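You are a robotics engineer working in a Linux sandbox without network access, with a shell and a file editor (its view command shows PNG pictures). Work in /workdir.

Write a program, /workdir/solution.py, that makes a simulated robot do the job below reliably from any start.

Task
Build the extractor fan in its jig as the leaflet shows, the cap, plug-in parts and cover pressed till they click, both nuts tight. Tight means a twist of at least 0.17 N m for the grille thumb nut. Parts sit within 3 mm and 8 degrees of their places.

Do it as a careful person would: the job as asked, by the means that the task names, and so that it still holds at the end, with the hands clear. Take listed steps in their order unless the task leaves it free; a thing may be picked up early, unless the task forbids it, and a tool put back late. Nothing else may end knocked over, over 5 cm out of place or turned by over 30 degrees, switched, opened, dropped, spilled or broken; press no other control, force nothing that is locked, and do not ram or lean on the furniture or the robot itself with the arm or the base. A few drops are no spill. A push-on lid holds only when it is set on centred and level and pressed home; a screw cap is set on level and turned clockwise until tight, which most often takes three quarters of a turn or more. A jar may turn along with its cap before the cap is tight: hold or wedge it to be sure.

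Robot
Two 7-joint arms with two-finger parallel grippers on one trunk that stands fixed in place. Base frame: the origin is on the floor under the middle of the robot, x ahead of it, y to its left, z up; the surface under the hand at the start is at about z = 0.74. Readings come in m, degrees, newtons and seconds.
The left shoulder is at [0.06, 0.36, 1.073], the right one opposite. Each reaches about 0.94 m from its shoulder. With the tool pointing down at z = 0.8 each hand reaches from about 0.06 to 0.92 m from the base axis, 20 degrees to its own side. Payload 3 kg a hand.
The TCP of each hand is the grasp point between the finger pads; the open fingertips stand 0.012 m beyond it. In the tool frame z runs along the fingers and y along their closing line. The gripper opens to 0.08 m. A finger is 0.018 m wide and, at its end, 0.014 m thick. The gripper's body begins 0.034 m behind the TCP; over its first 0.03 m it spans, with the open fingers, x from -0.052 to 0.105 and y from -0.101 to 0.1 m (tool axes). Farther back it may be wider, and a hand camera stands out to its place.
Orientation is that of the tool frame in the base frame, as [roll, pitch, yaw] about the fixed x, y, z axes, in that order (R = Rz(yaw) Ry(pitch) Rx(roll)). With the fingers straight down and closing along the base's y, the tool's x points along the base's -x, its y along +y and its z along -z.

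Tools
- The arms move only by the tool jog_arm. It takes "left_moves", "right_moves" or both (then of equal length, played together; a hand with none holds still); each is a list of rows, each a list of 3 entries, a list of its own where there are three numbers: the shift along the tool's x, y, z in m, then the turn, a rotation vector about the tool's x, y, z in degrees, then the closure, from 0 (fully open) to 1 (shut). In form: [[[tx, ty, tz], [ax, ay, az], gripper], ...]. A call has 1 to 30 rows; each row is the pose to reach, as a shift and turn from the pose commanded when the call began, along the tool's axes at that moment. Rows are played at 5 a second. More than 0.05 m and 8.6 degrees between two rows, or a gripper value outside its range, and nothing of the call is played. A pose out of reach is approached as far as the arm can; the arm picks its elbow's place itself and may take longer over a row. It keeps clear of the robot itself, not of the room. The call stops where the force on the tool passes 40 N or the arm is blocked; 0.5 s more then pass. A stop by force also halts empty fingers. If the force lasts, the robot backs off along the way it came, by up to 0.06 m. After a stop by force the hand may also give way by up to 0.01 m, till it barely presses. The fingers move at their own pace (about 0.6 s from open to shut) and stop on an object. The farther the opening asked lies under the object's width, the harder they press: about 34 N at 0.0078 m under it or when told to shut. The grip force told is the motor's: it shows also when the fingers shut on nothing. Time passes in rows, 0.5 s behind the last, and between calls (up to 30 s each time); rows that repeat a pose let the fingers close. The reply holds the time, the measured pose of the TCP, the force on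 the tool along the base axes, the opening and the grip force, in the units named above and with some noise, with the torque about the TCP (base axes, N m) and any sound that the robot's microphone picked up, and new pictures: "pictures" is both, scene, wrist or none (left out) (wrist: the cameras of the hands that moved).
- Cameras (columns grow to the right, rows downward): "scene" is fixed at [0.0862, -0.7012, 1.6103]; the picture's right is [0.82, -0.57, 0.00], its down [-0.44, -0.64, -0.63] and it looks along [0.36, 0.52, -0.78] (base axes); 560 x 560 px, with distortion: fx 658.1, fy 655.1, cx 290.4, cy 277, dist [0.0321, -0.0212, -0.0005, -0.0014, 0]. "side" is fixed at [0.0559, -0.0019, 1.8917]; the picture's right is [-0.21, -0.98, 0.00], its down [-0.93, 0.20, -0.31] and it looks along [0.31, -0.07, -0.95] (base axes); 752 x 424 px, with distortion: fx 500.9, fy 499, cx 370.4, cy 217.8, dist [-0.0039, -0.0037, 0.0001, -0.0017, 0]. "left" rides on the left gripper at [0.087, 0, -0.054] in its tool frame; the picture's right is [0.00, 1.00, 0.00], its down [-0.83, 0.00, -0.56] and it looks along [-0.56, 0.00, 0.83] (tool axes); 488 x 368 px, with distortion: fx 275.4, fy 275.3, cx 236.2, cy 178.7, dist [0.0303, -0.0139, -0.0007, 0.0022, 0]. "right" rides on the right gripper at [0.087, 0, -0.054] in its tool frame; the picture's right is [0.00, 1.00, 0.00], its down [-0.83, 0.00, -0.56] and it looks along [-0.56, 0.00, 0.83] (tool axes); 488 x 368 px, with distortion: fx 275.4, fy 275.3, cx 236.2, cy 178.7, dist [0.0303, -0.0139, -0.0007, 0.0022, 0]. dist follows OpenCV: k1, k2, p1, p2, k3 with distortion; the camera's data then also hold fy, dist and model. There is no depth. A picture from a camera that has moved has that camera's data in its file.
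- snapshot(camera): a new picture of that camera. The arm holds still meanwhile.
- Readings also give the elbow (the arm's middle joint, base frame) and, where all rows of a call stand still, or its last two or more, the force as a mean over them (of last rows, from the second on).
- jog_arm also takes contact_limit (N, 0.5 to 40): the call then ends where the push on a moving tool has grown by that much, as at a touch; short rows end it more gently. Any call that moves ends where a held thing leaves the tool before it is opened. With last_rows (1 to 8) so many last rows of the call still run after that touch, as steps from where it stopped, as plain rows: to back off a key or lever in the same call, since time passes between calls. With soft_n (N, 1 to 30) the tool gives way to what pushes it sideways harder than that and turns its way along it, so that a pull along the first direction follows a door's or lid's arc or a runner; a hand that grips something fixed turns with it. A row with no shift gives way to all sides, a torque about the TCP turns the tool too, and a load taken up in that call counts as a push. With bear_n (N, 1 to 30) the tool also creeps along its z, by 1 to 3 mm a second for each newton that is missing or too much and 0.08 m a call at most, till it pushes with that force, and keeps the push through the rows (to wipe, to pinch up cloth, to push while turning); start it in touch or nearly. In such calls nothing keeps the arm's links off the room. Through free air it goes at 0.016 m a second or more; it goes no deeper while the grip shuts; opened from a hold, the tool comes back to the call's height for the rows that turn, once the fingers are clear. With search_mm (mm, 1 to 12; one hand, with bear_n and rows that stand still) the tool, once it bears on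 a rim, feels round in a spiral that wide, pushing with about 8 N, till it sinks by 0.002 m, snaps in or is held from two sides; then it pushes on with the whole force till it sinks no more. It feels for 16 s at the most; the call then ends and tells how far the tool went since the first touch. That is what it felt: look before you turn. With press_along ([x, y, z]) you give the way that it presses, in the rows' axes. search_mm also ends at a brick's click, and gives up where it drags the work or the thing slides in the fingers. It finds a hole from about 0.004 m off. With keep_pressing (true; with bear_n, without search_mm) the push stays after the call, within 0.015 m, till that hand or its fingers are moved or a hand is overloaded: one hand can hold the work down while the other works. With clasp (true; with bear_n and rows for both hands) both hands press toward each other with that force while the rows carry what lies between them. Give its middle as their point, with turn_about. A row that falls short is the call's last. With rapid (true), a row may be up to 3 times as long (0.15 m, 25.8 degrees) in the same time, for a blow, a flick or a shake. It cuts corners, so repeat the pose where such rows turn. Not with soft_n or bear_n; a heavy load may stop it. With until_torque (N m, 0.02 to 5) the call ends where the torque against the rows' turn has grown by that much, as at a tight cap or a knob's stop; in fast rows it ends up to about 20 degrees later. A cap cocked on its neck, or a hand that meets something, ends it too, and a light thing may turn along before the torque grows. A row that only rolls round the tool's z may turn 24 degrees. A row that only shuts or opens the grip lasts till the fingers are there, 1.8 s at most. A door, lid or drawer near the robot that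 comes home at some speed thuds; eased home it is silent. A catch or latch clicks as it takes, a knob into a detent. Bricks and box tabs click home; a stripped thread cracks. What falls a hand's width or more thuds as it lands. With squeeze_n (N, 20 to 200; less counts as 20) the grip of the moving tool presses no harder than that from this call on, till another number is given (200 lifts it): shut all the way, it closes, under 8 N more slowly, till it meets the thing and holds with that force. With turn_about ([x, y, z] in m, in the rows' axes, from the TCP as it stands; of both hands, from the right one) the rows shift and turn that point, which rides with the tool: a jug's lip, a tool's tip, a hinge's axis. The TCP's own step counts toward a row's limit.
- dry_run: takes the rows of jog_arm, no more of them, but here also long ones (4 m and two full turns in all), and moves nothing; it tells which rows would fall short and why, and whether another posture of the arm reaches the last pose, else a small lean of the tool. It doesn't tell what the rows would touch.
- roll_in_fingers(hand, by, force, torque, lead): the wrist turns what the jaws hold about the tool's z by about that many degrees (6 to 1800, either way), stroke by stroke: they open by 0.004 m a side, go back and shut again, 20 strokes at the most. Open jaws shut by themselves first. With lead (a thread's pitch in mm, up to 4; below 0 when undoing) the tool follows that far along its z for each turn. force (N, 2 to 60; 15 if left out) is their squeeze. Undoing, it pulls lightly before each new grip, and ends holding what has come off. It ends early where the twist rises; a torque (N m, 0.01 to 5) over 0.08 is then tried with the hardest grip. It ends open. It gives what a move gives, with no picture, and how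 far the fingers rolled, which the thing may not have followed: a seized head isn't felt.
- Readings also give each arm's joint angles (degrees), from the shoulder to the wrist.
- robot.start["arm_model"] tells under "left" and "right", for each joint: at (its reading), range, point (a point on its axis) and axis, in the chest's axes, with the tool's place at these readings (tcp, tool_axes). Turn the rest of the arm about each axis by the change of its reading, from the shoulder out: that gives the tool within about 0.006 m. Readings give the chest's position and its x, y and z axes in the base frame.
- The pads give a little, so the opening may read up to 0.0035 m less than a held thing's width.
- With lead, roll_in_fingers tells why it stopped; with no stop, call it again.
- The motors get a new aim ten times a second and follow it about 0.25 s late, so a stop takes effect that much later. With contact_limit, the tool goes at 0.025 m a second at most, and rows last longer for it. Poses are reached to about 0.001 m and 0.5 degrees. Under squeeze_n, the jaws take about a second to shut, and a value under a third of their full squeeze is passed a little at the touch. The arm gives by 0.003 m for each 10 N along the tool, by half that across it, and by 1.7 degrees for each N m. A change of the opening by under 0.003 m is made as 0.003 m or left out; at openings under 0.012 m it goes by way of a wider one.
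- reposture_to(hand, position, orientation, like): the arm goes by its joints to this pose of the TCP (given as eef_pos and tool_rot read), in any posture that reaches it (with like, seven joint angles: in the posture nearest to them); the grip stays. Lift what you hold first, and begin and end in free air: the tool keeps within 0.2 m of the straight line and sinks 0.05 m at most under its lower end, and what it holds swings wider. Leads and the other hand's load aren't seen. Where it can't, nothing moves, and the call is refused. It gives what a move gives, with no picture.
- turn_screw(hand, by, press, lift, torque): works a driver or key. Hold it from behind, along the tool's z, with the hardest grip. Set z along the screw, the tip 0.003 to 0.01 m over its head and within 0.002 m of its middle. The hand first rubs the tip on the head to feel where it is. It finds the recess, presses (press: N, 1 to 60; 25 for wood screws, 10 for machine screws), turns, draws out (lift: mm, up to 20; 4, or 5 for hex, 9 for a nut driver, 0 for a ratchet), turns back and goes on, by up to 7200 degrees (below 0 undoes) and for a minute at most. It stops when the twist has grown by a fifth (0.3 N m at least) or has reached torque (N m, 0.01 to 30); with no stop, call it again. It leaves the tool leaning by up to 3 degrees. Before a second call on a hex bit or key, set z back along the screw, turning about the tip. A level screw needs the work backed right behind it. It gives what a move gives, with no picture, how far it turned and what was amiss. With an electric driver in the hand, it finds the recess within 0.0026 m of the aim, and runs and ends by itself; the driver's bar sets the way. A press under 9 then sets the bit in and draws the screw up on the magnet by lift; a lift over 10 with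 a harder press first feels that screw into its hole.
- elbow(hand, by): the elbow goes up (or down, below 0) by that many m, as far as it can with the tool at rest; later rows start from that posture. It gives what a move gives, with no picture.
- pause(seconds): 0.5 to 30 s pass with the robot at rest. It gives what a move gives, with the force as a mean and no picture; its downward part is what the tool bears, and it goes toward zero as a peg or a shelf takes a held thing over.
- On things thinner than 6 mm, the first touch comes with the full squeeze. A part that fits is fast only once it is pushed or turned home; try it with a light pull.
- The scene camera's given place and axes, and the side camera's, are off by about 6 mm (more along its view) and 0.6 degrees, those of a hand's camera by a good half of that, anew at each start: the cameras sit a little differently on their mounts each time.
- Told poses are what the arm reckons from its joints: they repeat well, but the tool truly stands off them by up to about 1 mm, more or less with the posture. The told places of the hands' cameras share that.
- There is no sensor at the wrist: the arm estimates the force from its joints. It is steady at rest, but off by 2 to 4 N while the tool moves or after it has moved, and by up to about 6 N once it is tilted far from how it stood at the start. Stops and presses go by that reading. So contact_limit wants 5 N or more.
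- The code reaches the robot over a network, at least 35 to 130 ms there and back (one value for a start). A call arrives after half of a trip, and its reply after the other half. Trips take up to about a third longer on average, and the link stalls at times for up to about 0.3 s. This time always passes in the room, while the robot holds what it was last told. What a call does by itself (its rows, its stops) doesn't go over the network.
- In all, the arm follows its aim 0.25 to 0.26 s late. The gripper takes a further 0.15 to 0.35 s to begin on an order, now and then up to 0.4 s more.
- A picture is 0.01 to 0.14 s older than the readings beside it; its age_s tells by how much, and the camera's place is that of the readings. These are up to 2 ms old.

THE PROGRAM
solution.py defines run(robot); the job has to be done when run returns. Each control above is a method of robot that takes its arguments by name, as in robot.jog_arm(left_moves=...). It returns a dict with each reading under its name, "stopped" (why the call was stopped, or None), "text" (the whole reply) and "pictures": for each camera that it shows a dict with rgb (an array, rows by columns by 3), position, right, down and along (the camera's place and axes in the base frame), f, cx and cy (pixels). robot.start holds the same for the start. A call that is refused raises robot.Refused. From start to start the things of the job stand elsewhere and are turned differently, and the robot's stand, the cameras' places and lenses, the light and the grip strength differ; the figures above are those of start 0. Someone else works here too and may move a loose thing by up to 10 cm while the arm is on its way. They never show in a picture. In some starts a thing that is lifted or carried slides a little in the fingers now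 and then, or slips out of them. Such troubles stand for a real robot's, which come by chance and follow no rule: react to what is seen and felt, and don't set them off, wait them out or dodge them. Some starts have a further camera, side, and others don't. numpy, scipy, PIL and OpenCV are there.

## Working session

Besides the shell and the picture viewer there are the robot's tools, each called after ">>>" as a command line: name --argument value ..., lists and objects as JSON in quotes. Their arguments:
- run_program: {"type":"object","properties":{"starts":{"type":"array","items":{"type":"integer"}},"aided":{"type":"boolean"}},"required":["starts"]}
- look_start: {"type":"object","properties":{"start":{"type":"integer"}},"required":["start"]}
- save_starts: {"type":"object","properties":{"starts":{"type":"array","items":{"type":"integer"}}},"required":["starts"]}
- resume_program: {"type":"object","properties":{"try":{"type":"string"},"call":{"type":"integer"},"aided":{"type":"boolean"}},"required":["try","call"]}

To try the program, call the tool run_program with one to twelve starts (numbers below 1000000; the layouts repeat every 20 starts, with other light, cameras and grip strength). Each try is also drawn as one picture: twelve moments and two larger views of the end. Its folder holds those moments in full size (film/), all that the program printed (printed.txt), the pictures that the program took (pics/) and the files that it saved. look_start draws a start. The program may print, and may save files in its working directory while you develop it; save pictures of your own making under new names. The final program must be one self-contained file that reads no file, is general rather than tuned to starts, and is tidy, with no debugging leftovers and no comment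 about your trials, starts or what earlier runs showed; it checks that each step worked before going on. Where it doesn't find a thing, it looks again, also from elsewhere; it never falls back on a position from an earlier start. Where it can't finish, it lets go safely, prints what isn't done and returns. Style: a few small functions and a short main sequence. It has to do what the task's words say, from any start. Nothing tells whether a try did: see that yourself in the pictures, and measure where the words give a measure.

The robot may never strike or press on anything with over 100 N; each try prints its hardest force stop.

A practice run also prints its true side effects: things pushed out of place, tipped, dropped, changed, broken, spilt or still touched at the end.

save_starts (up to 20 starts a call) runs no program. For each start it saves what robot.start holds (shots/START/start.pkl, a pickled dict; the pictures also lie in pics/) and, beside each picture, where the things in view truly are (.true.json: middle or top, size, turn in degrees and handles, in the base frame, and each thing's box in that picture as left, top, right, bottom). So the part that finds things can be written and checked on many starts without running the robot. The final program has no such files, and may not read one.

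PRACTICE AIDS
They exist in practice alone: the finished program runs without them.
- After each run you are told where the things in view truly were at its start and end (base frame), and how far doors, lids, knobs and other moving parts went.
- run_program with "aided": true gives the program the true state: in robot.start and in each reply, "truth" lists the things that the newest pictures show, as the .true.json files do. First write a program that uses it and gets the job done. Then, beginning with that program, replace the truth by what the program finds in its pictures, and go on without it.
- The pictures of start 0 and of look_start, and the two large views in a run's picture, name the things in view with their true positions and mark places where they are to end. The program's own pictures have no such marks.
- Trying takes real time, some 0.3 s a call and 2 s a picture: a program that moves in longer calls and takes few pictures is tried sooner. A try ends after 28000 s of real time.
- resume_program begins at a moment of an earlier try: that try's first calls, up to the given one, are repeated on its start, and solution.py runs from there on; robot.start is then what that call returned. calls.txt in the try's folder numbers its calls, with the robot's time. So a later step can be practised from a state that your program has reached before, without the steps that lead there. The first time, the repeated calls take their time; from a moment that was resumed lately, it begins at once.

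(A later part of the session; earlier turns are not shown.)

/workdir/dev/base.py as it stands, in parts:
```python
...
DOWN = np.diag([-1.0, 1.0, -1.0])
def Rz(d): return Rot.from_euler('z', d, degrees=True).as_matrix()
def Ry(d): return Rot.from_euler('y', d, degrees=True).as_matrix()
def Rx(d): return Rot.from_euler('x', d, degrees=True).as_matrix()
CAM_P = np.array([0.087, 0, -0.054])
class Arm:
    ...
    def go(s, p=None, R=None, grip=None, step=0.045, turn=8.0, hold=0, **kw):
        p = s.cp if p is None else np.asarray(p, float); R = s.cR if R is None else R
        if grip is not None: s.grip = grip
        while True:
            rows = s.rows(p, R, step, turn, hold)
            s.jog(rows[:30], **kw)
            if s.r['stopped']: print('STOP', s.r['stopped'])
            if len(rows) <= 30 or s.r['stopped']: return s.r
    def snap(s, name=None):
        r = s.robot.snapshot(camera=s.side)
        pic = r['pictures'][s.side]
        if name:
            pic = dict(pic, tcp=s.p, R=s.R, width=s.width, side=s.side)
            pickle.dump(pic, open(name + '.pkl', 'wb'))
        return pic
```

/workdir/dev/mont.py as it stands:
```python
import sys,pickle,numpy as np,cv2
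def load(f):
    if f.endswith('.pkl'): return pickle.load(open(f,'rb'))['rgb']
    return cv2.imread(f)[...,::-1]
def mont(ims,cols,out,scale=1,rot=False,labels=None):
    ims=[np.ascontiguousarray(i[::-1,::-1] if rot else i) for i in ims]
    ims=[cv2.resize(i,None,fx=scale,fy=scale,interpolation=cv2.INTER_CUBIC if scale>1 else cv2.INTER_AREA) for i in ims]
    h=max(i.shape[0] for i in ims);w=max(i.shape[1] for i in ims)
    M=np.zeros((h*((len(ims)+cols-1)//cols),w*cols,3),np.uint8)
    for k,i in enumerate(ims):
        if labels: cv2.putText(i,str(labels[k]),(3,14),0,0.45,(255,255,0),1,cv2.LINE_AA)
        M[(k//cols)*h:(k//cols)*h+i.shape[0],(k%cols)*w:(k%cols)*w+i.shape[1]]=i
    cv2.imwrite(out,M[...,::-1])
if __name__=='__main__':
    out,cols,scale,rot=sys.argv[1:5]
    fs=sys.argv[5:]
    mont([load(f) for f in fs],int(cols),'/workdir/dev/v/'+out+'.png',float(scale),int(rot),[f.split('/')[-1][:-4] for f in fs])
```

View /workdir/dev/v/a.png

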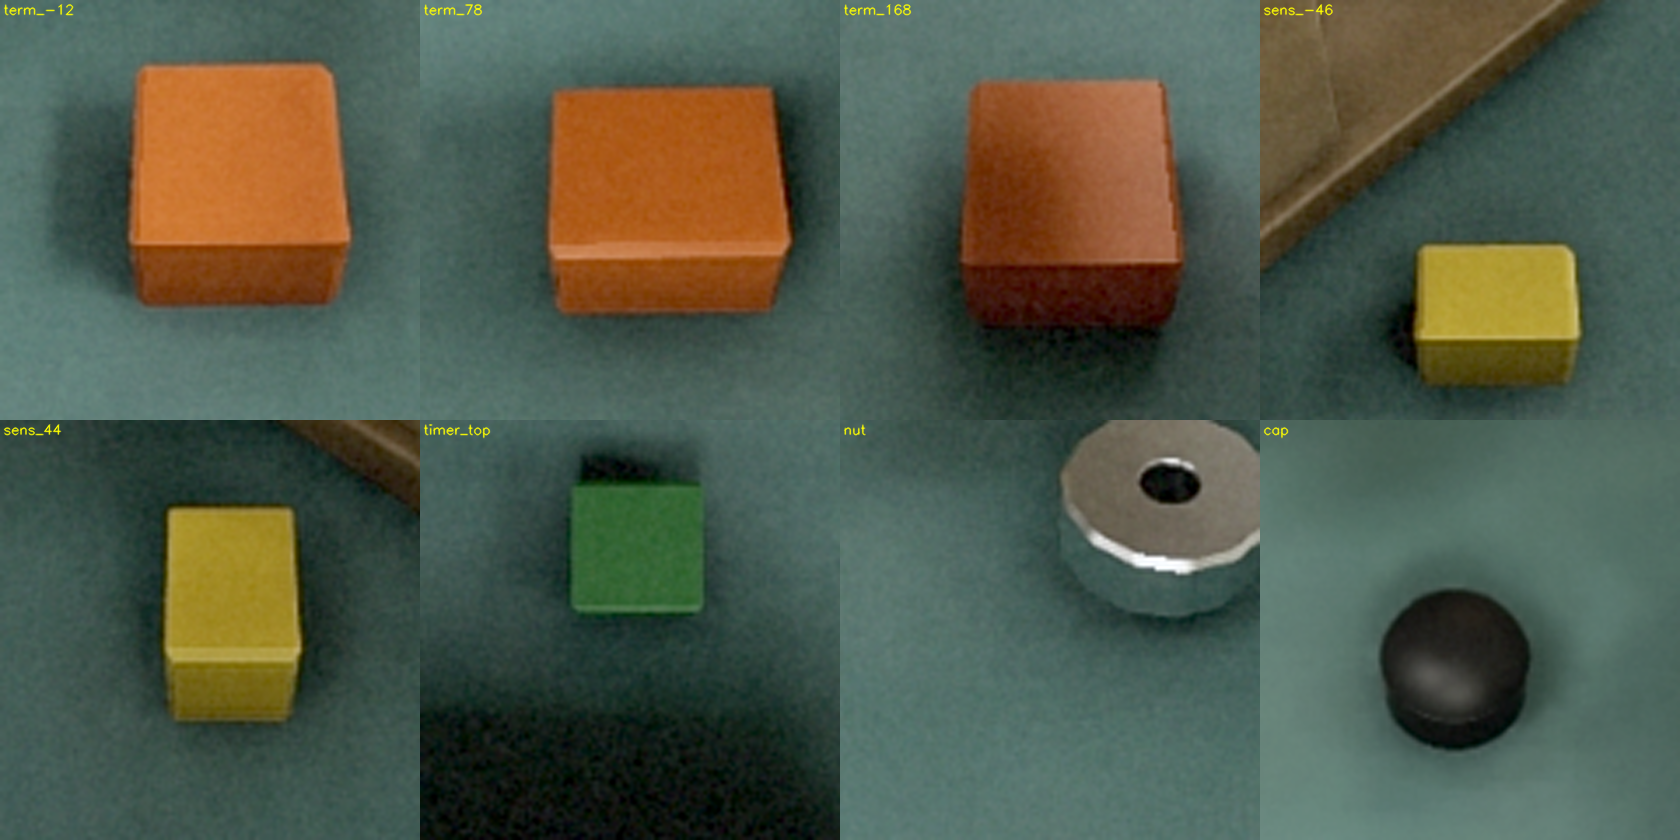

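View /workdir/dev/v/b.png

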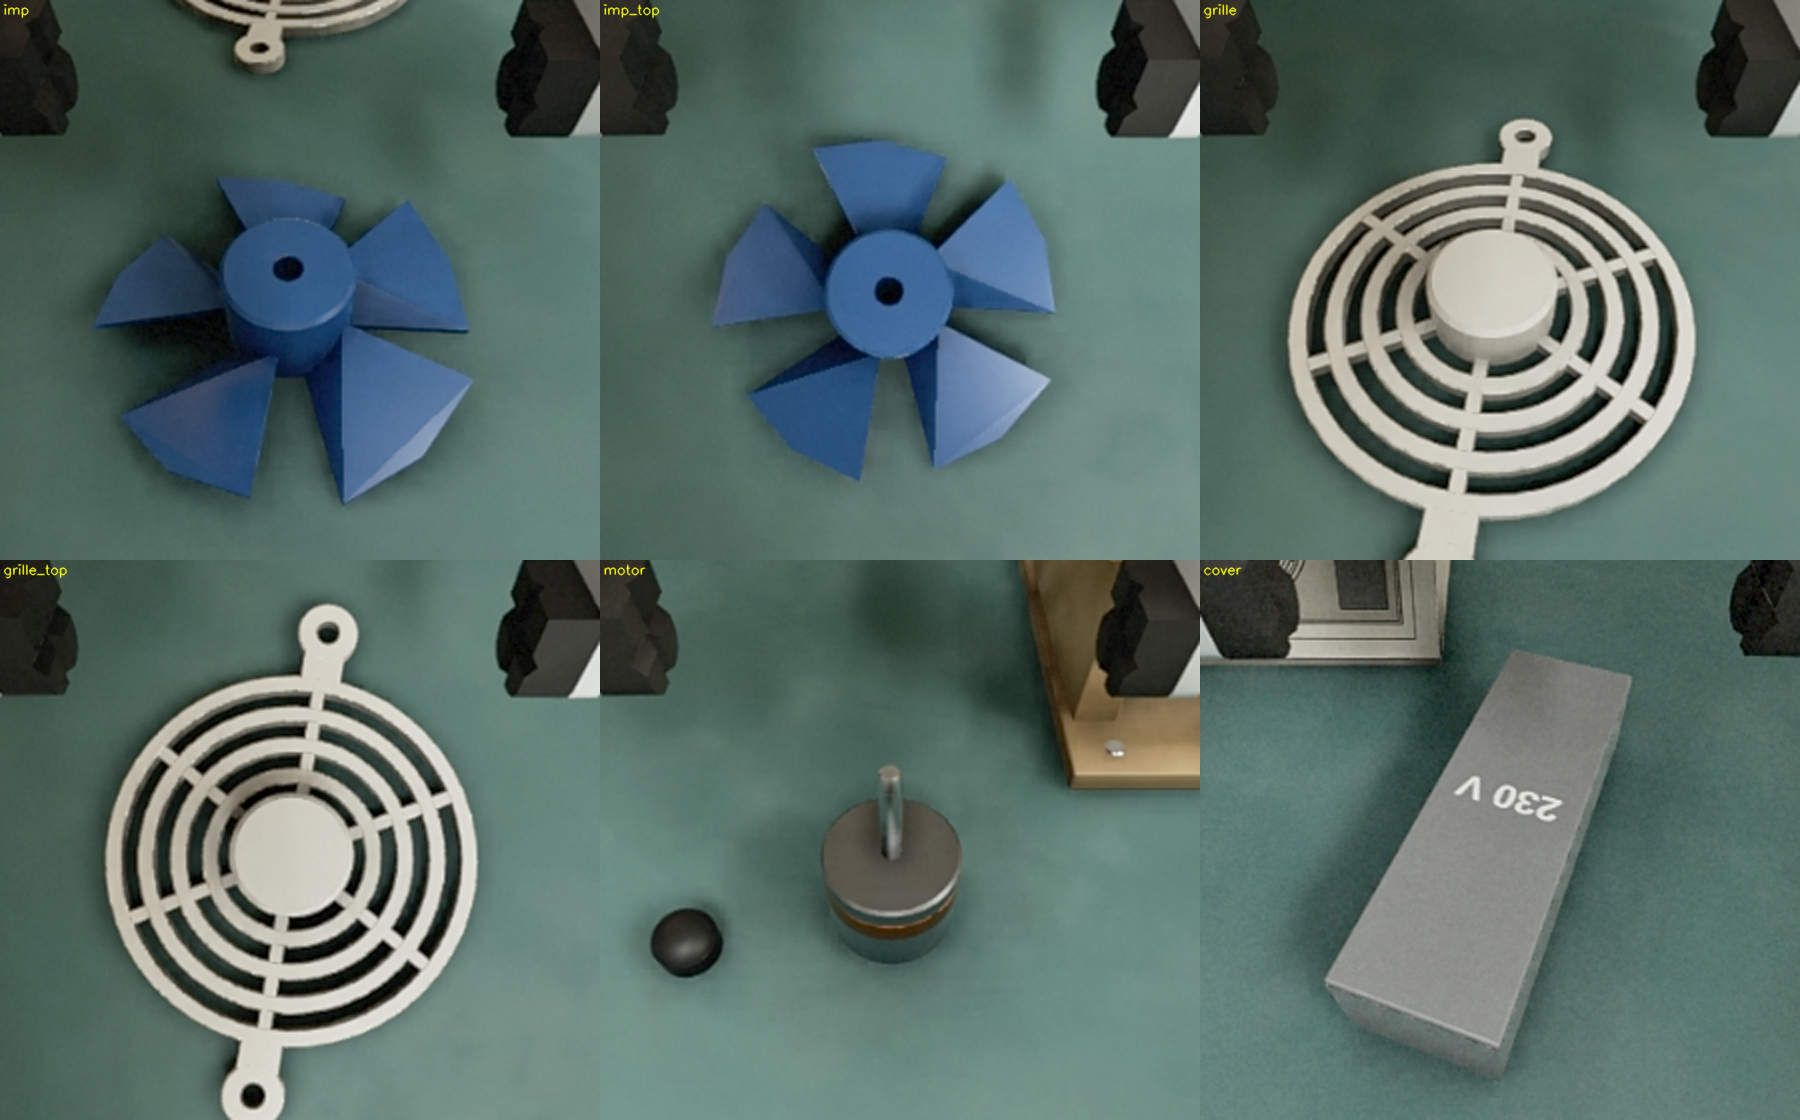

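```bash
cd /workdir; cat > dev/e3.py <<'E'
CAM_A = np.array([-0.56, 0, 0.83]); CAM_A /= np.linalg.norm(CAM_A)
def run(robot):
    R_ = Arm(robot, 'right'); L_ = Arm(robot, 'left')
    def view(a, pt, d, yaw, pitch, name, up=True):
        R = Rz(yaw) @ Ry(pitch) @ DOWN
        p = np.array(pt) - R @ (CAM_A * d + CAM_P)
        if up: a.go([p[0], p[1], max(p[2], 0.92)], R)
        a.go(p, R, hold=1)
        e = np.linalg.norm(a.p - a.cp)
        if e > 0.002: print(name, 'short', e)
        a.snap(name)
        if up: a.go([p[0], p[1], max(p[2], 0.92)], R)
    view(R_, [0.437, -0.427, 0.747], 0.12, -102, 0, 'term_-102')
    view(R_, [0.437, -0.427, 0.747], 0.13, -102, -15, 'term_-102b')
    view(R_, [0.437, -0.427, 0.747], 0.13, 78, -15, 'term_78b')
    R_.go([0.45, -0.3, 1.2], DOWN)
    for k, roll in enumerate((0, 90, -90)):
        RL = Rx(-90) @ DOWN @ Rz(roll)
        L_.go([0.42, 0.03, 0.98], RL, hold=1)
        print(L_.p, Rot.from_matrix(L_.R.T @ RL).as_rotvec(degrees=True), L_.r['left_joint angles'])
        for j, (dy, dx, d) in enumerate(((0.05, 0.0, 0.3), (0.0, 0.04, 0.27))):
            view(R_, [0.42 + dx, 0.03 + dy, 0.98], d, 90, 34, 'hand_%d_%d' % (k, j), False)
            pickle.dump((L_.p, L_.R), open('lp_%d.pkl' % k, 'wb'))
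        R_.go([0.45, -0.15, 1.25])
E
cat dev/base.py dev/e3.py > solution.py
```

```text
(no output)
```

>>> run_program --starts '[0]'

```text
start 0: the program ran to its end; ended at 54 s after 31 calls; force stops 0; side effects: none; picture: runs/005_start0/film.png
truly, at the start (base frame, m): fan motor middle [0.355, 0.134, 0.775], turned 116.0 degrees; fan impeller middle [0.375, 0.336, 0.753], turned -141.0 degrees; capacitor middle [0.632, -0.143, 0.753], turned -119.0 degrees; grille spacer middle [0.303, -0.117, 0.755], turned -3.0 degrees; grille spacer middle [0.57, -0.196, 0.755], turned 55.0 degrees; fan grille middle [0.556, 0.337, 0.749], turned -54.0 degrees; shaft cap middle [0.341, 0.199, 0.747], turned 57.0 degrees; timer module middle [0.652, -0.037, 0.748], turned 90.0 degrees; damp sensor middle [0.37, -0.089, 0.748], turned -136.0 degrees; terminal block middle [0.437, -0.427, 0.747], turned 168.0 degrees; wiring cover middle [0.609, -0.407, 0.756], turned 69.0 degrees; grille thumb nut middle [0.482, -0.241, 0.747], turned -77.0 degrees; grille thumb nut middle [0.339, -0.185, 0.747], turned 18.0 degrees; fan housing middle [0.495, -0.05, 0.807], turned -90.0 degrees; extractor fan leaflet middle [0.799, -0.172, 0.873], turned -90.0 degrees
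truly, at the end (base frame, m): fan motor middle [0.355, 0.134, 0.775], turned 116.0 degrees; fan impeller middle [0.375, 0.336, 0.753], turned -141.0 degrees; capacitor middle [0.632, -0.143, 0.753], turned -119.0 degrees; grille spacer middle [0.303, -0.117, 0.755], turned -3.0 degrees; grille spacer middle [0.57, -0.196, 0.755], turned 55.0 degrees; fan grille middle [0.556, 0.337, 0.749], turned -54.0 degrees; shaft cap middle [0.341, 0.199, 0.747], turned 57.0 degrees; timer module middle [0.652, -0.037, 0.748], turned 90.0 degrees; damp sensor middle [0.37, -0.089, 0.748], turned -136.0 degrees; terminal block middle [0.437, -0.427, 0.747], turned 168.0 degrees; wiring cover middle [0.609, -0.407, 0.756], turned 69.0 degrees; grille thumb nut middle [0.482, -0.241, 0.747], turned -77.0 degrees; grille thumb nut middle [0.339, -0.185, 0.747], turned 18.0 degrees; fan housing middle [0.495, -0.05, 0.807], turned -90.0 degrees
[0.42   0.0298 0.9802] [-0.09973795  0.29991258 -0.10026155] [22.3, 6.2, -1.5, 149.8, 109.4, 81.9, -67.5]
hand_0_0 short 0.004309894579674509
hand_0_1 short 0.005147021456762364
[0.4202 0.0301 0.9805] [ 1.00000000e-01  6.37220513e-15 -6.35000067e-15] [22.4, 6.2, -1.8, 149.7, 109.2, 82.0, -157.4]
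hand_1_0 short 0.0042691778762280275
hand_1_1 short 0.004499378454396858
[0.4198 0.0298 0.9804] [-1.00000000e-01 -6.35000067e-15  6.37220513e-15] [18.1, 6.2, 2.6, 149.7, 109.1, 81.5, 22.7]
hand_2_0 short 0.003824012554479852
hand_2_1 short 0.0044572728146831915
```

```bash
cd /workdir/runs/005_start0; cat > /workdir/dev/cam.py <<'E'
import numpy as np, cv2
def project(pic, P):
    A = np.array([pic['right'], pic['down'], pic['along']])
    q = (np.asarray(P, float) - pic['position']) @ A.T
    x, y = q[..., 0] / q[..., 2], q[..., 1] / q[..., 2]
    k1, k2, p1, p2, k3 = pic['dist']; r2 = x * x + y * y
    g = 1 + r2 * (k1 + r2 * (k2 + r2 * k3))
    return np.stack([pic['cx'] + pic['f'] * (x * g + 2 * p1 * x * y + p2 * (r2 + 2 * x * x)), pic['cy'] + pic['fy'] * (y * g + p1 * (r2 + 2 * y * y) + 2 * p2 * x * y)], -1)
def ortho(pic, o, ex, ey, w, h, res):
    X, Y = np.meshgrid(np.arange(-w, w, res), np.arange(-h, h, res))
    uv = project(pic, np.asarray(o) + X[..., None] * np.asarray(ex) + Y[..., None] * np.asarray(ey)).astype('f4')
    return cv2.remap(pic['rgb'], uv[..., 0], uv[..., 1], cv2.INTER_CUBIC)
def grid(im, w, h, res, step=0.02):
    im = im.copy(); o = im.copy()
    for v in np.arange(-20, 21) * step:
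        x = int(round((v + w) / res)); y = int(round((v + h) / res))
        cv2.line(o, (x, 0), (x, 5000), (255, 0, 0) if v == 0 else (255, 255, 0), 1); cv2.line(o, (0, y), (5000, y), (255, 0, 0) if v == 0 else (255, 255, 0), 1)
    return cv2.addWeighted(im, .7, o, .3, 0)
E
python3 -c "
import sys; sys.path.insert(0,'/workdir/dev')
from mont import *
from cam import *
g=lambda a:(255*(a/255.)**0.65).astype('uint8')
ims=[]
for k,j in ((0,0),(1,0),(1,1),(2,1)):
    pic=pickle.load(open(f'hand_{k}_{j}.pkl','rb')); p,R=pickle.load(open(f'lp_{k}.pkl','rb'))
    ex=R[:,1] if k==0 else R[:,0]
    ims.append(grid(g(ortho(pic,p-R[:,2]*0.08,ex,R[:,2],0.14,0.11,0.00033)),0.14,0.11,0.00033))
mont(ims,2,'/workdir/dev/v/a.png',1,False)
n=['term_-102','term_-102b','term_78b']
mont([g(load(i+'.pkl')[119:239,176:296]) for i in n],4,'/workdir/dev/v/b.png',3.5,True,n)
"
```

```text
(no output)
```

View /workdir/dev/v/a.png

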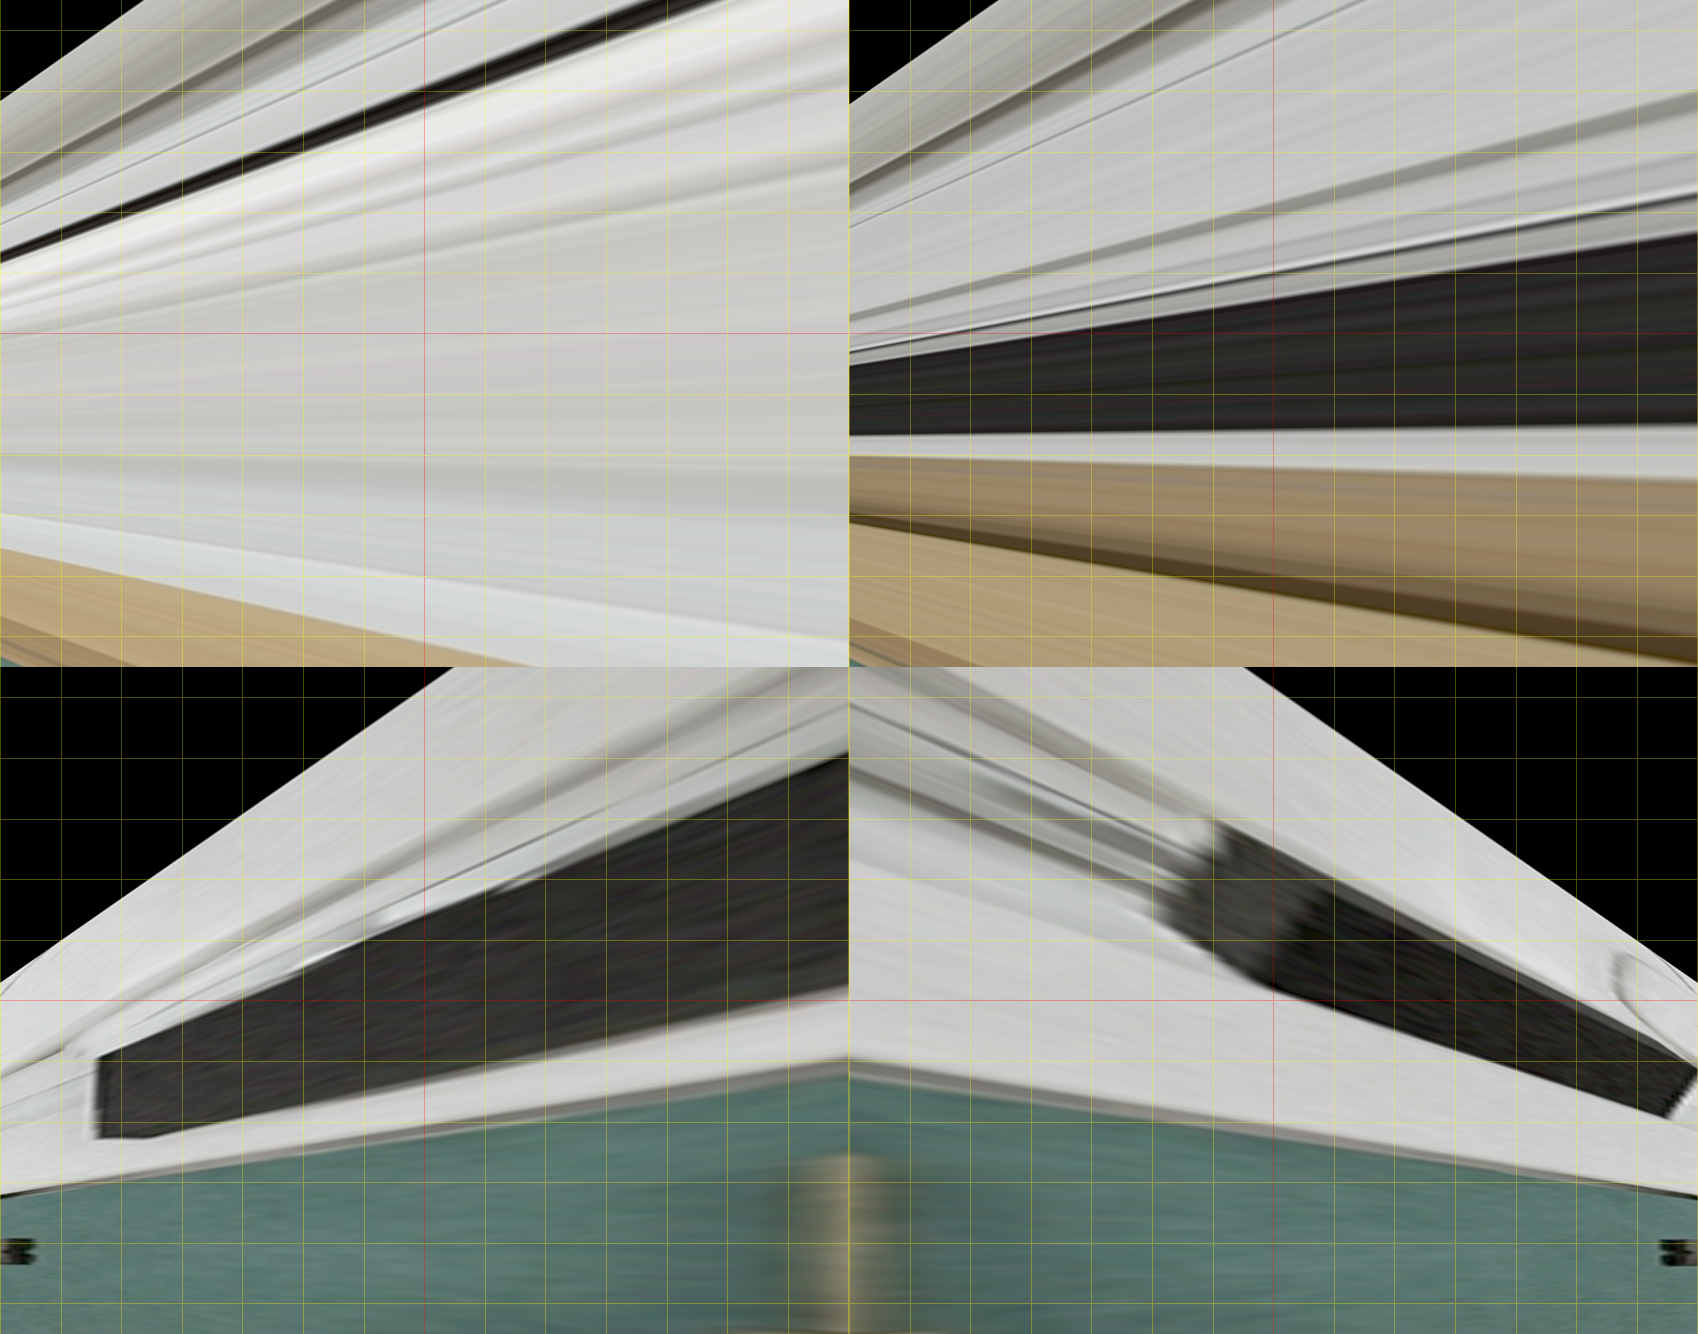

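View /workdir/dev/v/b.png

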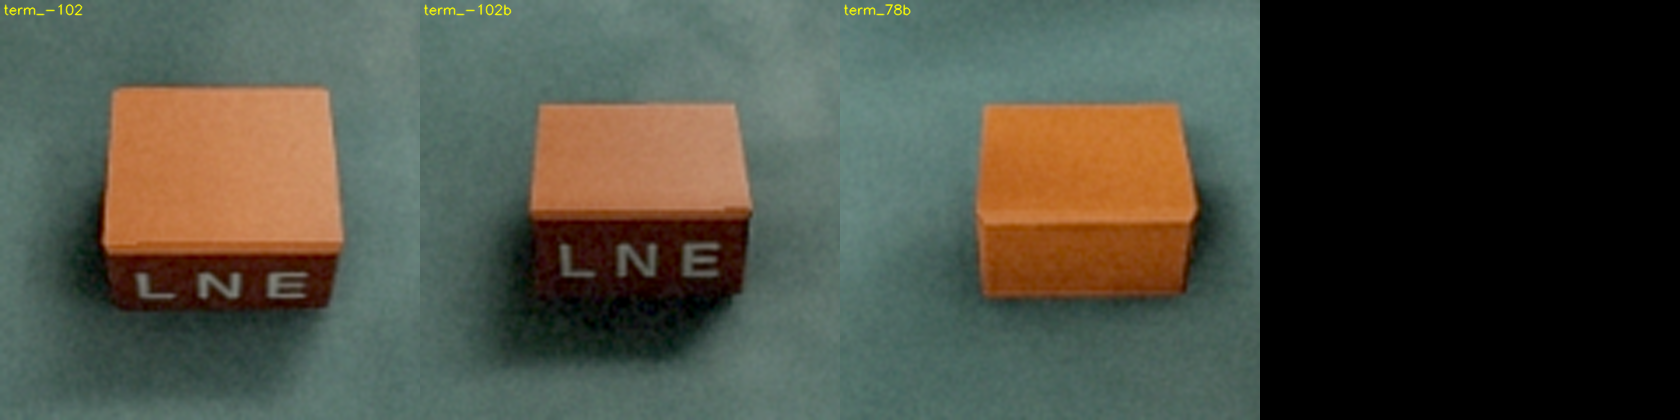

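```bash
cd /workdir/runs/005_start0; python3 -c "
import sys; sys.path.insert(0,'/workdir/dev')
from mont import *
from cam import *
g=lambda a:(255*(a/255.)**0.65).astype('uint8')
ims=[]
for k,j in ((0,0),(0,1),(1,0),(2,0)):
    pic=pickle.load(open(f'hand_{k}_{j}.pkl','rb')); p,R=pickle.load(open(f'lp_{k}.pkl','rb'))
    ex=R[:,0] if k==0 else R[:,1]
    print(R.T@(pic['position']-p))
    ims.append(grid(g(ortho(pic,p-R[:,2]*0.08,ex,R[:,2],0.14,0.11,0.00033)),0.14,0.11,0.00033))
mont(ims,2,'/workdir/dev/v/a.png',1,False)
"
```

```text
[-2.60271321e-04 -2.99178962e-01 -4.49798973e-02]
[-0.03874029 -0.26962209  0.00637105]
[-0.2992     -0.00042251 -0.04440081]
[ 0.3001      0.00111884 -0.04650202]
```

View /workdir/dev/v/a.png

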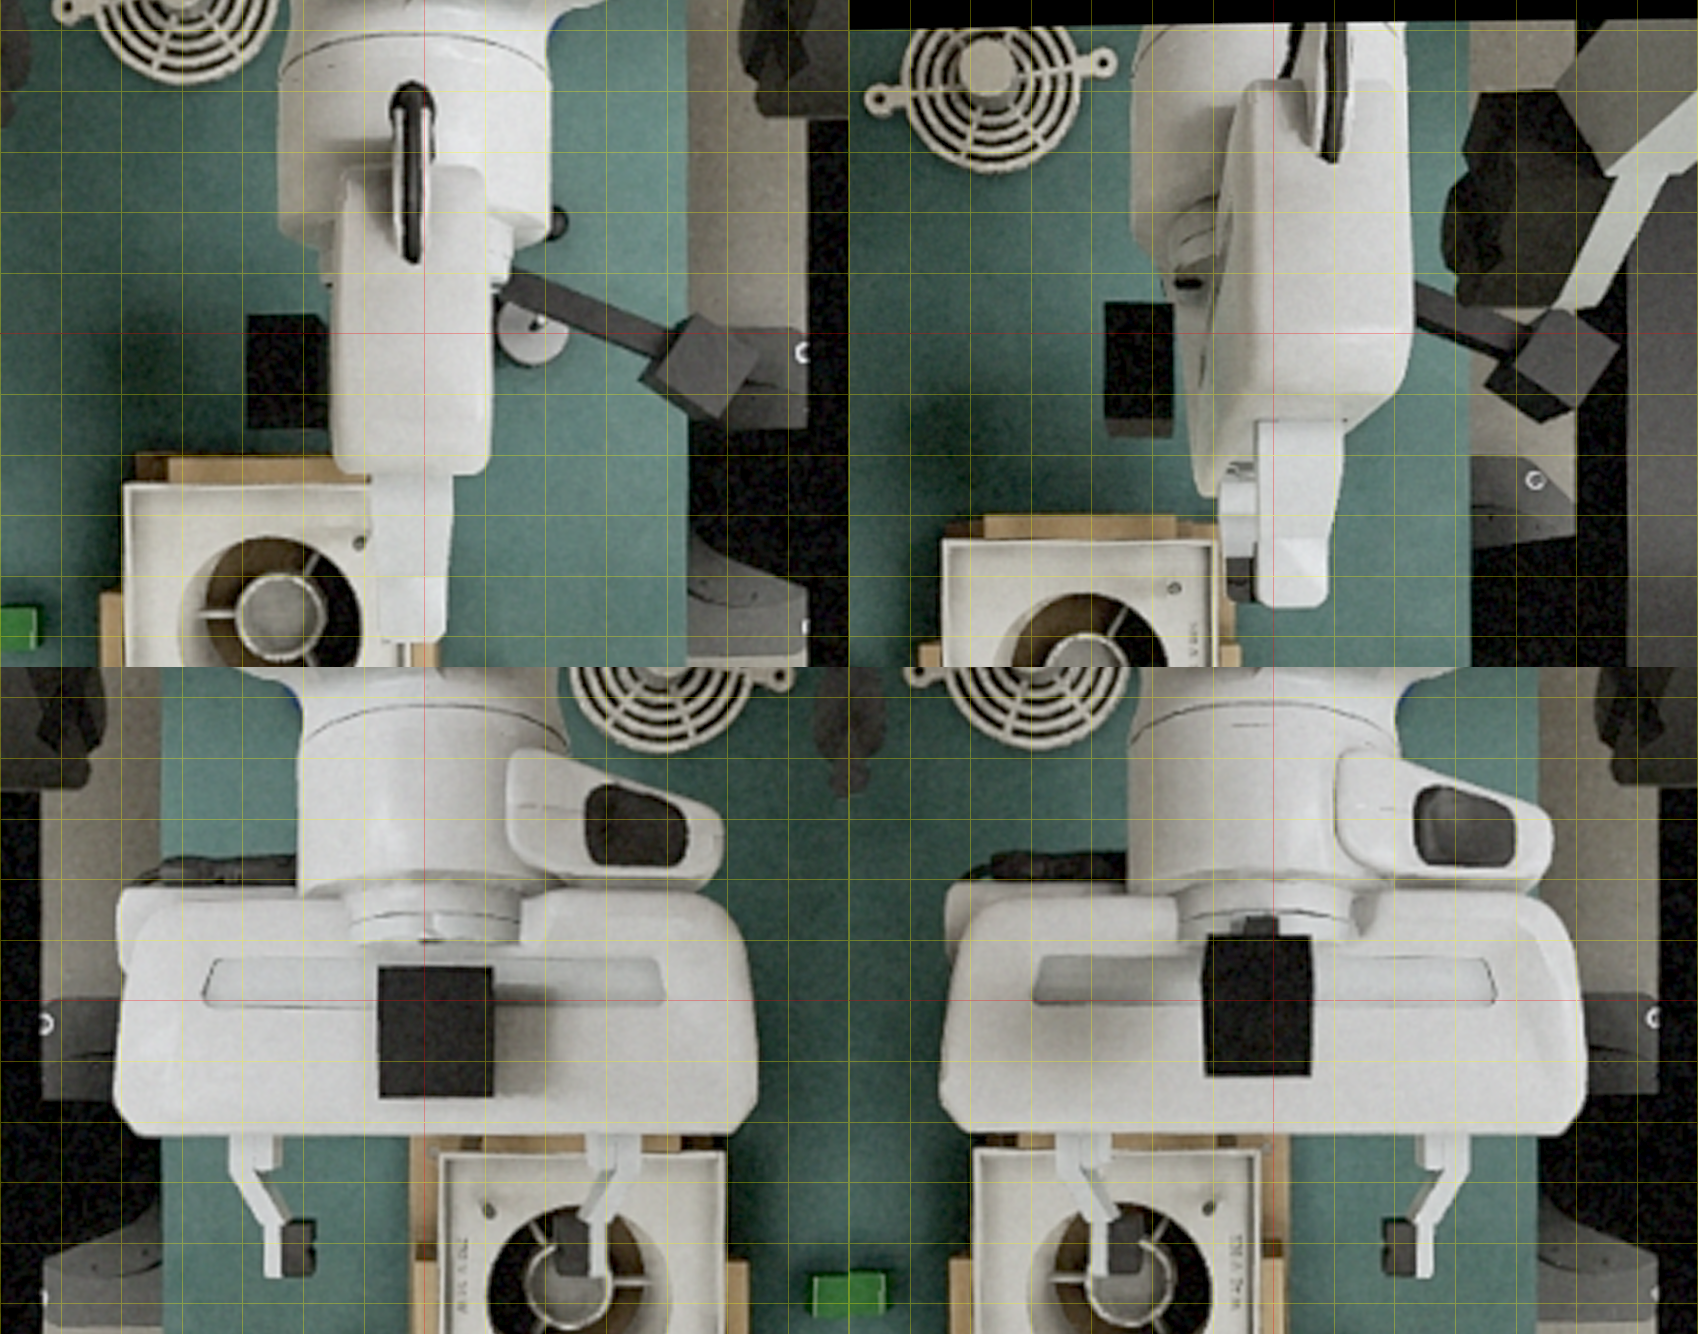

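```bash
cd /workdir/runs/004_start0; python3 -c "
import sys; sys.path.insert(0,'/workdir/dev')
from mont import *
from cam import *
g=lambda a:(255*(a/255.)**0.55).astype('uint8')
ims=[]
for n in ('H_top','H_0'):
    pic=pickle.load(open(n+'.pkl','rb'))
    print(pic['position'])
    ims.append(grid(g(ortho(pic,[0.495,-0.05,0.815],[0,-1,0],[-1,0,0],0.12,0.10,0.00025)),0.12,0.10,0.00025,0.01))
mont(ims,2,'/workdir/dev/v/a.png',1,False)
"
```

```text
[ 0.4943 -0.0496  1.0697]
[ 0.3723 -0.0502  1.0032]
```

View /workdir/dev/v/a.png

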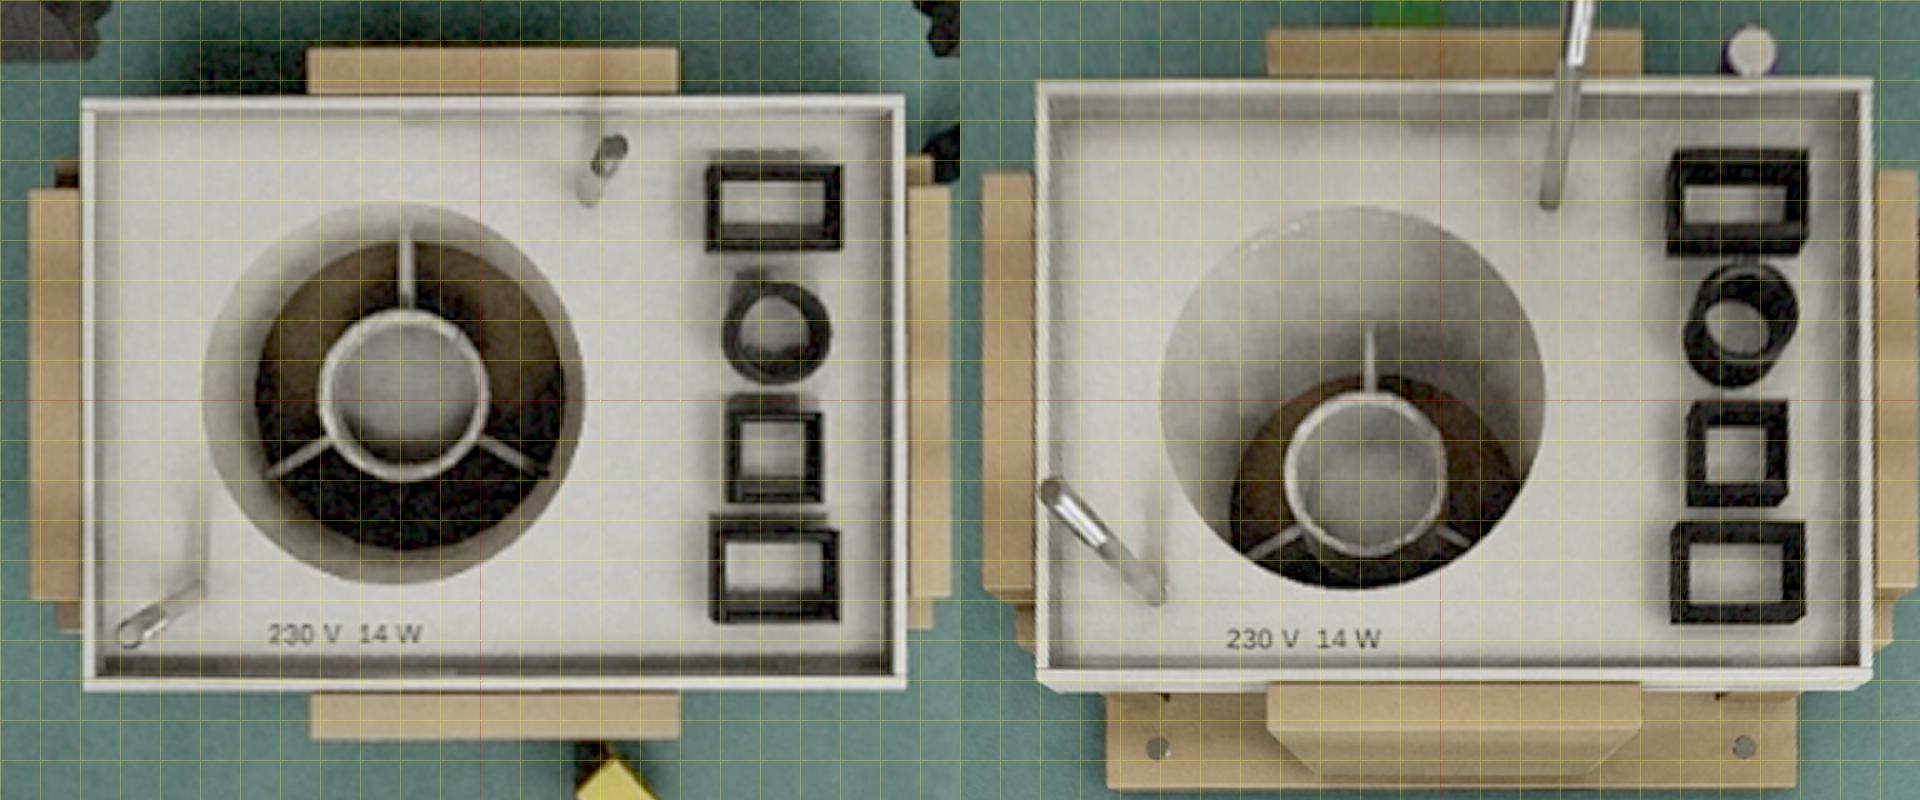

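```bash
cd /workdir; cat > dev/e4.py <<'E'
CAM_A = np.array([-0.56, 0, 0.83]); CAM_A /= np.linalg.norm(CAM_A)
def run(robot):
    R_ = Arm(robot, 'right'); L_ = Arm(robot, 'left')
    T = {t['name']: t for t in robot.start['truth']}
    H = np.array(T['fan housing']['centre']); H[2] = 0.815
    def view(a, pt, d, yaw, pitch, name):
        R = Rz(yaw) @ Ry(pitch) @ DOWN
        p = np.array(pt) - R @ (CAM_A * d + CAM_P)
        a.go(p, R, hold=2)
        print(name, np.round((a.p - a.cp) * 1000, 1), a.r[a.side + '_joint angles'])
        a.snap(name)
    for a, b, s in ((R_, L_, 1), (L_, R_, -1)):
        b.go([0.40, 0.5 * s, 1.1], DOWN)
        for k, (d, yaw, pitch) in enumerate(((0.25, 0, 34), (0.2, 0, 15), (0.2, 0, 0), (0.3, 0, 0), (0.2, -60, 0), (0.2, 45, 0), (0.2, 90, 0), (0.2, 90, 25), (0.2, 135, 0), (0.2, 90, 0), (0.2, 0, 0))):
            view(a, H, d, yaw * s, pitch, 'C_%s_%d' % (a.side, k))
        a.go([H[0], H[1], 1.05])
E
cat dev/base.py dev/e4.py > solution.py
cat > dev/fit.py <<'E'
import numpy as np, cv2, pickle
from collections import namedtuple
from scipy.spatial.transform import Rotation as Rot
MM = 1e-3
Shape = namedtuple('Shape', 'points tone layer')
def ring(r, z, x=0.0, y=0.0, n=36):
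    a = np.arange(n) * 2 * np.pi / n
    return np.c_[x + r * np.cos(a), y + r * np.sin(a), np.full(n, z)]
def cylinder(r, z0, z1, x=0.0, y=0.0): return np.r_[ring(r, z0, x, y), ring(r, z1, x, y)]
def box(a, b, z0, z1, x=0.0, y=0.0):
    return np.array([[x + i * a / 2, y + j * b / 2, z] for z in (z0, z1) for i, j in ((-1, -1), (1, -1), (1, 1), (-1, 1))])
def pose(p=(0, 0, 0), R=np.eye(3)):
    T = np.eye(4); T[:3, :3] = R; T[:3, 3] = p; return T
def twist(x): return pose(x[:3], Rot.from_rotvec(x[3:6]).as_matrix())
def apply(T, P): return np.asarray(P) @ T[:3, :3].T + T[:3, 3]
inv = np.linalg.inv
class View:
    def __init__(s, pic):
        s.pic = pic
        s.told = pose(pic['position'], Rot.from_matrix(np.array([pic['right'], pic['down'], pic['along']]).T).as_matrix())
        s.img = cv2.GaussianBlur(pic['rgb'].astype('f4'), (0, 0), 0.7)
        s.f = np.array([pic['f'], pic['fy']]); s.c = np.array([pic['cx'], pic['cy']])
    def pixels(s, Q):
        x, y = Q[..., 0] / Q[..., 2], Q[..., 1] / Q[..., 2]
        k1, k2, p1, p2, k3 = s.pic['dist']; r2 = np.minimum(x * x + y * y, 2)
        g = 1 + r2 * (k1 + r2 * (k2 + r2 * k3))
        return s.c + s.f * np.stack([x * g + 2 * p1 * x * y + p2 * (r2 + 2 * x * x), y * g + p1 * (r2 + 2 * y * y) + 2 * p2 * x * y], -1)
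def outline(view, shapes, spacing=3.0):
    hulls = []; first = 0
    for s in shapes:
        uv = s.points[:, :2] / np.maximum(s.points[:, 2:], 0.01) * view.f
        i = cv2.convexHull(uv.astype('f4'), returnPoints=False)[:, 0]
        d = np.roll(uv[i], -1, 0) - uv[i]; L = np.linalg.norm(d, axis=1) + 1e-9
        hulls.append((i + first, uv[i], d, L, np.c_[d[:, 1], -d[:, 0]] / L[:, None])); first += len(uv)
    out = []
    for k, (s, (i, uv, d, L, n)) in enumerate(zip(shapes, hulls)):
        if s.tone is None: continue
        c = np.r_[0, np.cumsum(L)]; at = np.arange(spacing / 2, c[-1], max(spacing, c[-1] / 300))
        e = np.searchsorted(c, at) - 1; t = (at - c[e]) / L[e]
        q = uv[e] + t[:, None] * d[e]; keep = np.ones(len(q), bool)
        for j, (o, h) in enumerate(zip(shapes, hulls)):
            if j != k and o.layer >= s.layer:
                keep &= (q @ h[4].T - (h[1] * h[4]).sum(1)).max(1) > 2.0
        a, b = i[e], np.roll(i, -1)[e]
        za, zb = s.points[a - a.min() * 0 - (i.min() * 0) - sum(len(o.points) for o in shapes[:k]), 2], s.points[b - sum(len(o.points) for o in shapes[:k]), 2]
        t = t * za / (t * za + (1 - t) * zb)
        out.append(np.c_[a, b, t, n[e], np.full(len(q), s.tone), np.full(len(q), k)][keep])
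    return np.concatenate(out)
def sample_pixels(view, shapes, S):
    P = np.concatenate([s.points for s in shapes]); t = S[:, 2:3]
    return view.pixels(P[S[:, 0].astype(int)] * (1 - t) + P[S[:, 1].astype(int)] * t)
def find_edges(view, uv, n, tone, reach):
    o = np.arange(-reach - 1, reach + 1.01, 0.5); tang = n[:, ::-1] * [1, -1]
    prof = 0
    for k in (-1, 0, 1):
        q = (uv[:, None] + o[None, :, None] * n[:, None] + k * tang[:, None]).astype('f4')
        prof = prof + cv2.remap(view.img, q[..., 0], q[..., 1], cv2.INTER_CUBIC, borderMode=cv2.BORDER_REPLICATE) / 3
    g = prof[:, :-2] - prof[:, 2:]
    g = np.where(tone[:, None] == 0, np.sqrt((g ** 2).mean(2)), tone[:, None] * g[..., 2] * .6 + tone[:, None] * g[..., 1] * .4)
    peak = (g[:, 1:-1] >= g[:, :-2]) & (g[:, 1:-1] > g[:, 2:])
    o = o[2:-2]
    k = np.argmax(np.where(peak, g[:, 1:-1], 0) * np.exp(-0.5 * (o / reach) ** 2), 1); r = np.arange(len(k))
    a, b, c = g[r, k], g[r, k + 1], g[r, k + 2]
    off = o[k] + 0.25 * (a - c) / np.minimum(a - 2 * b + c, -1e-6) * peak[r, k]
    h, w = view.img.shape[:2]
    inside = (uv > 3).all(1) & (uv < [w - 4, h - 4]).all(1)
    return off, np.clip((b - 1.5) / 5, 0, 1) * peak[r, k] * inside, inside
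def fit(build, x0, sigma, reaches=(8, 5, 3, 2, 2), dbg=None):
    x0 = np.array(x0, float); x = x0.copy(); sigma = np.array(sigma, float)
    for reach in reaches:
        data = []
        for view, shapes in build(x):
            S = outline(view, shapes); uv = sample_pixels(view, shapes, S)
            off, w, ins = find_edges(view, uv, S[:, 3:5], S[:, 5], reach)
            data.append((S, uv + off[:, None] * S[:, 3:5], w, ins))
        def res(x): return np.concatenate([((sample_pixels(v, sh, S) - q) * S[:, 3:5]).sum(1) for (v, sh), (S, q, _, _) in zip(build(x), data)])
        w0 = np.concatenate([d[2] for d in data]); r0 = res(x)
        J = np.stack([(res(x + 1e-3 * sigma * e) - r0) / 1e-3 for e in np.eye(len(x))], 1)
        d = np.zeros(len(x))
        for scale in np.geomspace(reach, max(0.4, reach / 5), 8):
            r = r0 + J @ d; w = w0 / (1 + (r / scale) ** 2) ** 2
            d = -np.linalg.solve(J.T @ (J * w[:, None]) + np.eye(len(x)), J.T @ (w * r0) + (x - x0) / sigma)
        x = x + d * sigma
    r = res(x); ins = np.concatenate([d[3] for d in data])
    good = (np.abs(r) < 1) & (w0 > 0.2)
    if dbg is not None: dbg.update(data=data, r=r, w=w, good=good, cov=np.linalg.inv(J.T @ (J * w[:, None]) + np.eye(len(x))) * np.outer(sigma, sigma))
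    return x, good.sum() / max(1, ins.sum())
def draw(view, shapes, data=None, z=2):
    im = cv2.resize((255 * (view.pic['rgb'] / 255.) ** .65).astype('u1'), None, fx=z, fy=z, interpolation=cv2.INTER_CUBIC)
    S = outline(view, shapes) if data is None else data[0]; uv = sample_pixels(view, shapes, S)
    for k, u in enumerate(uv):
        ok = data is None or (abs((u - data[1][k]) @ S[k, 3:5]) < 1 and data[2][k] > .2)
        cv2.circle(im, tuple(int(round(v)) for v in np.clip((u + .5) * z - .5, -99, 9999)), 1 if z > 2 else 0, (0, 255, 0) if ok else (255, 0, 0), -1)
    return im
E
```

```text
(no output)
```

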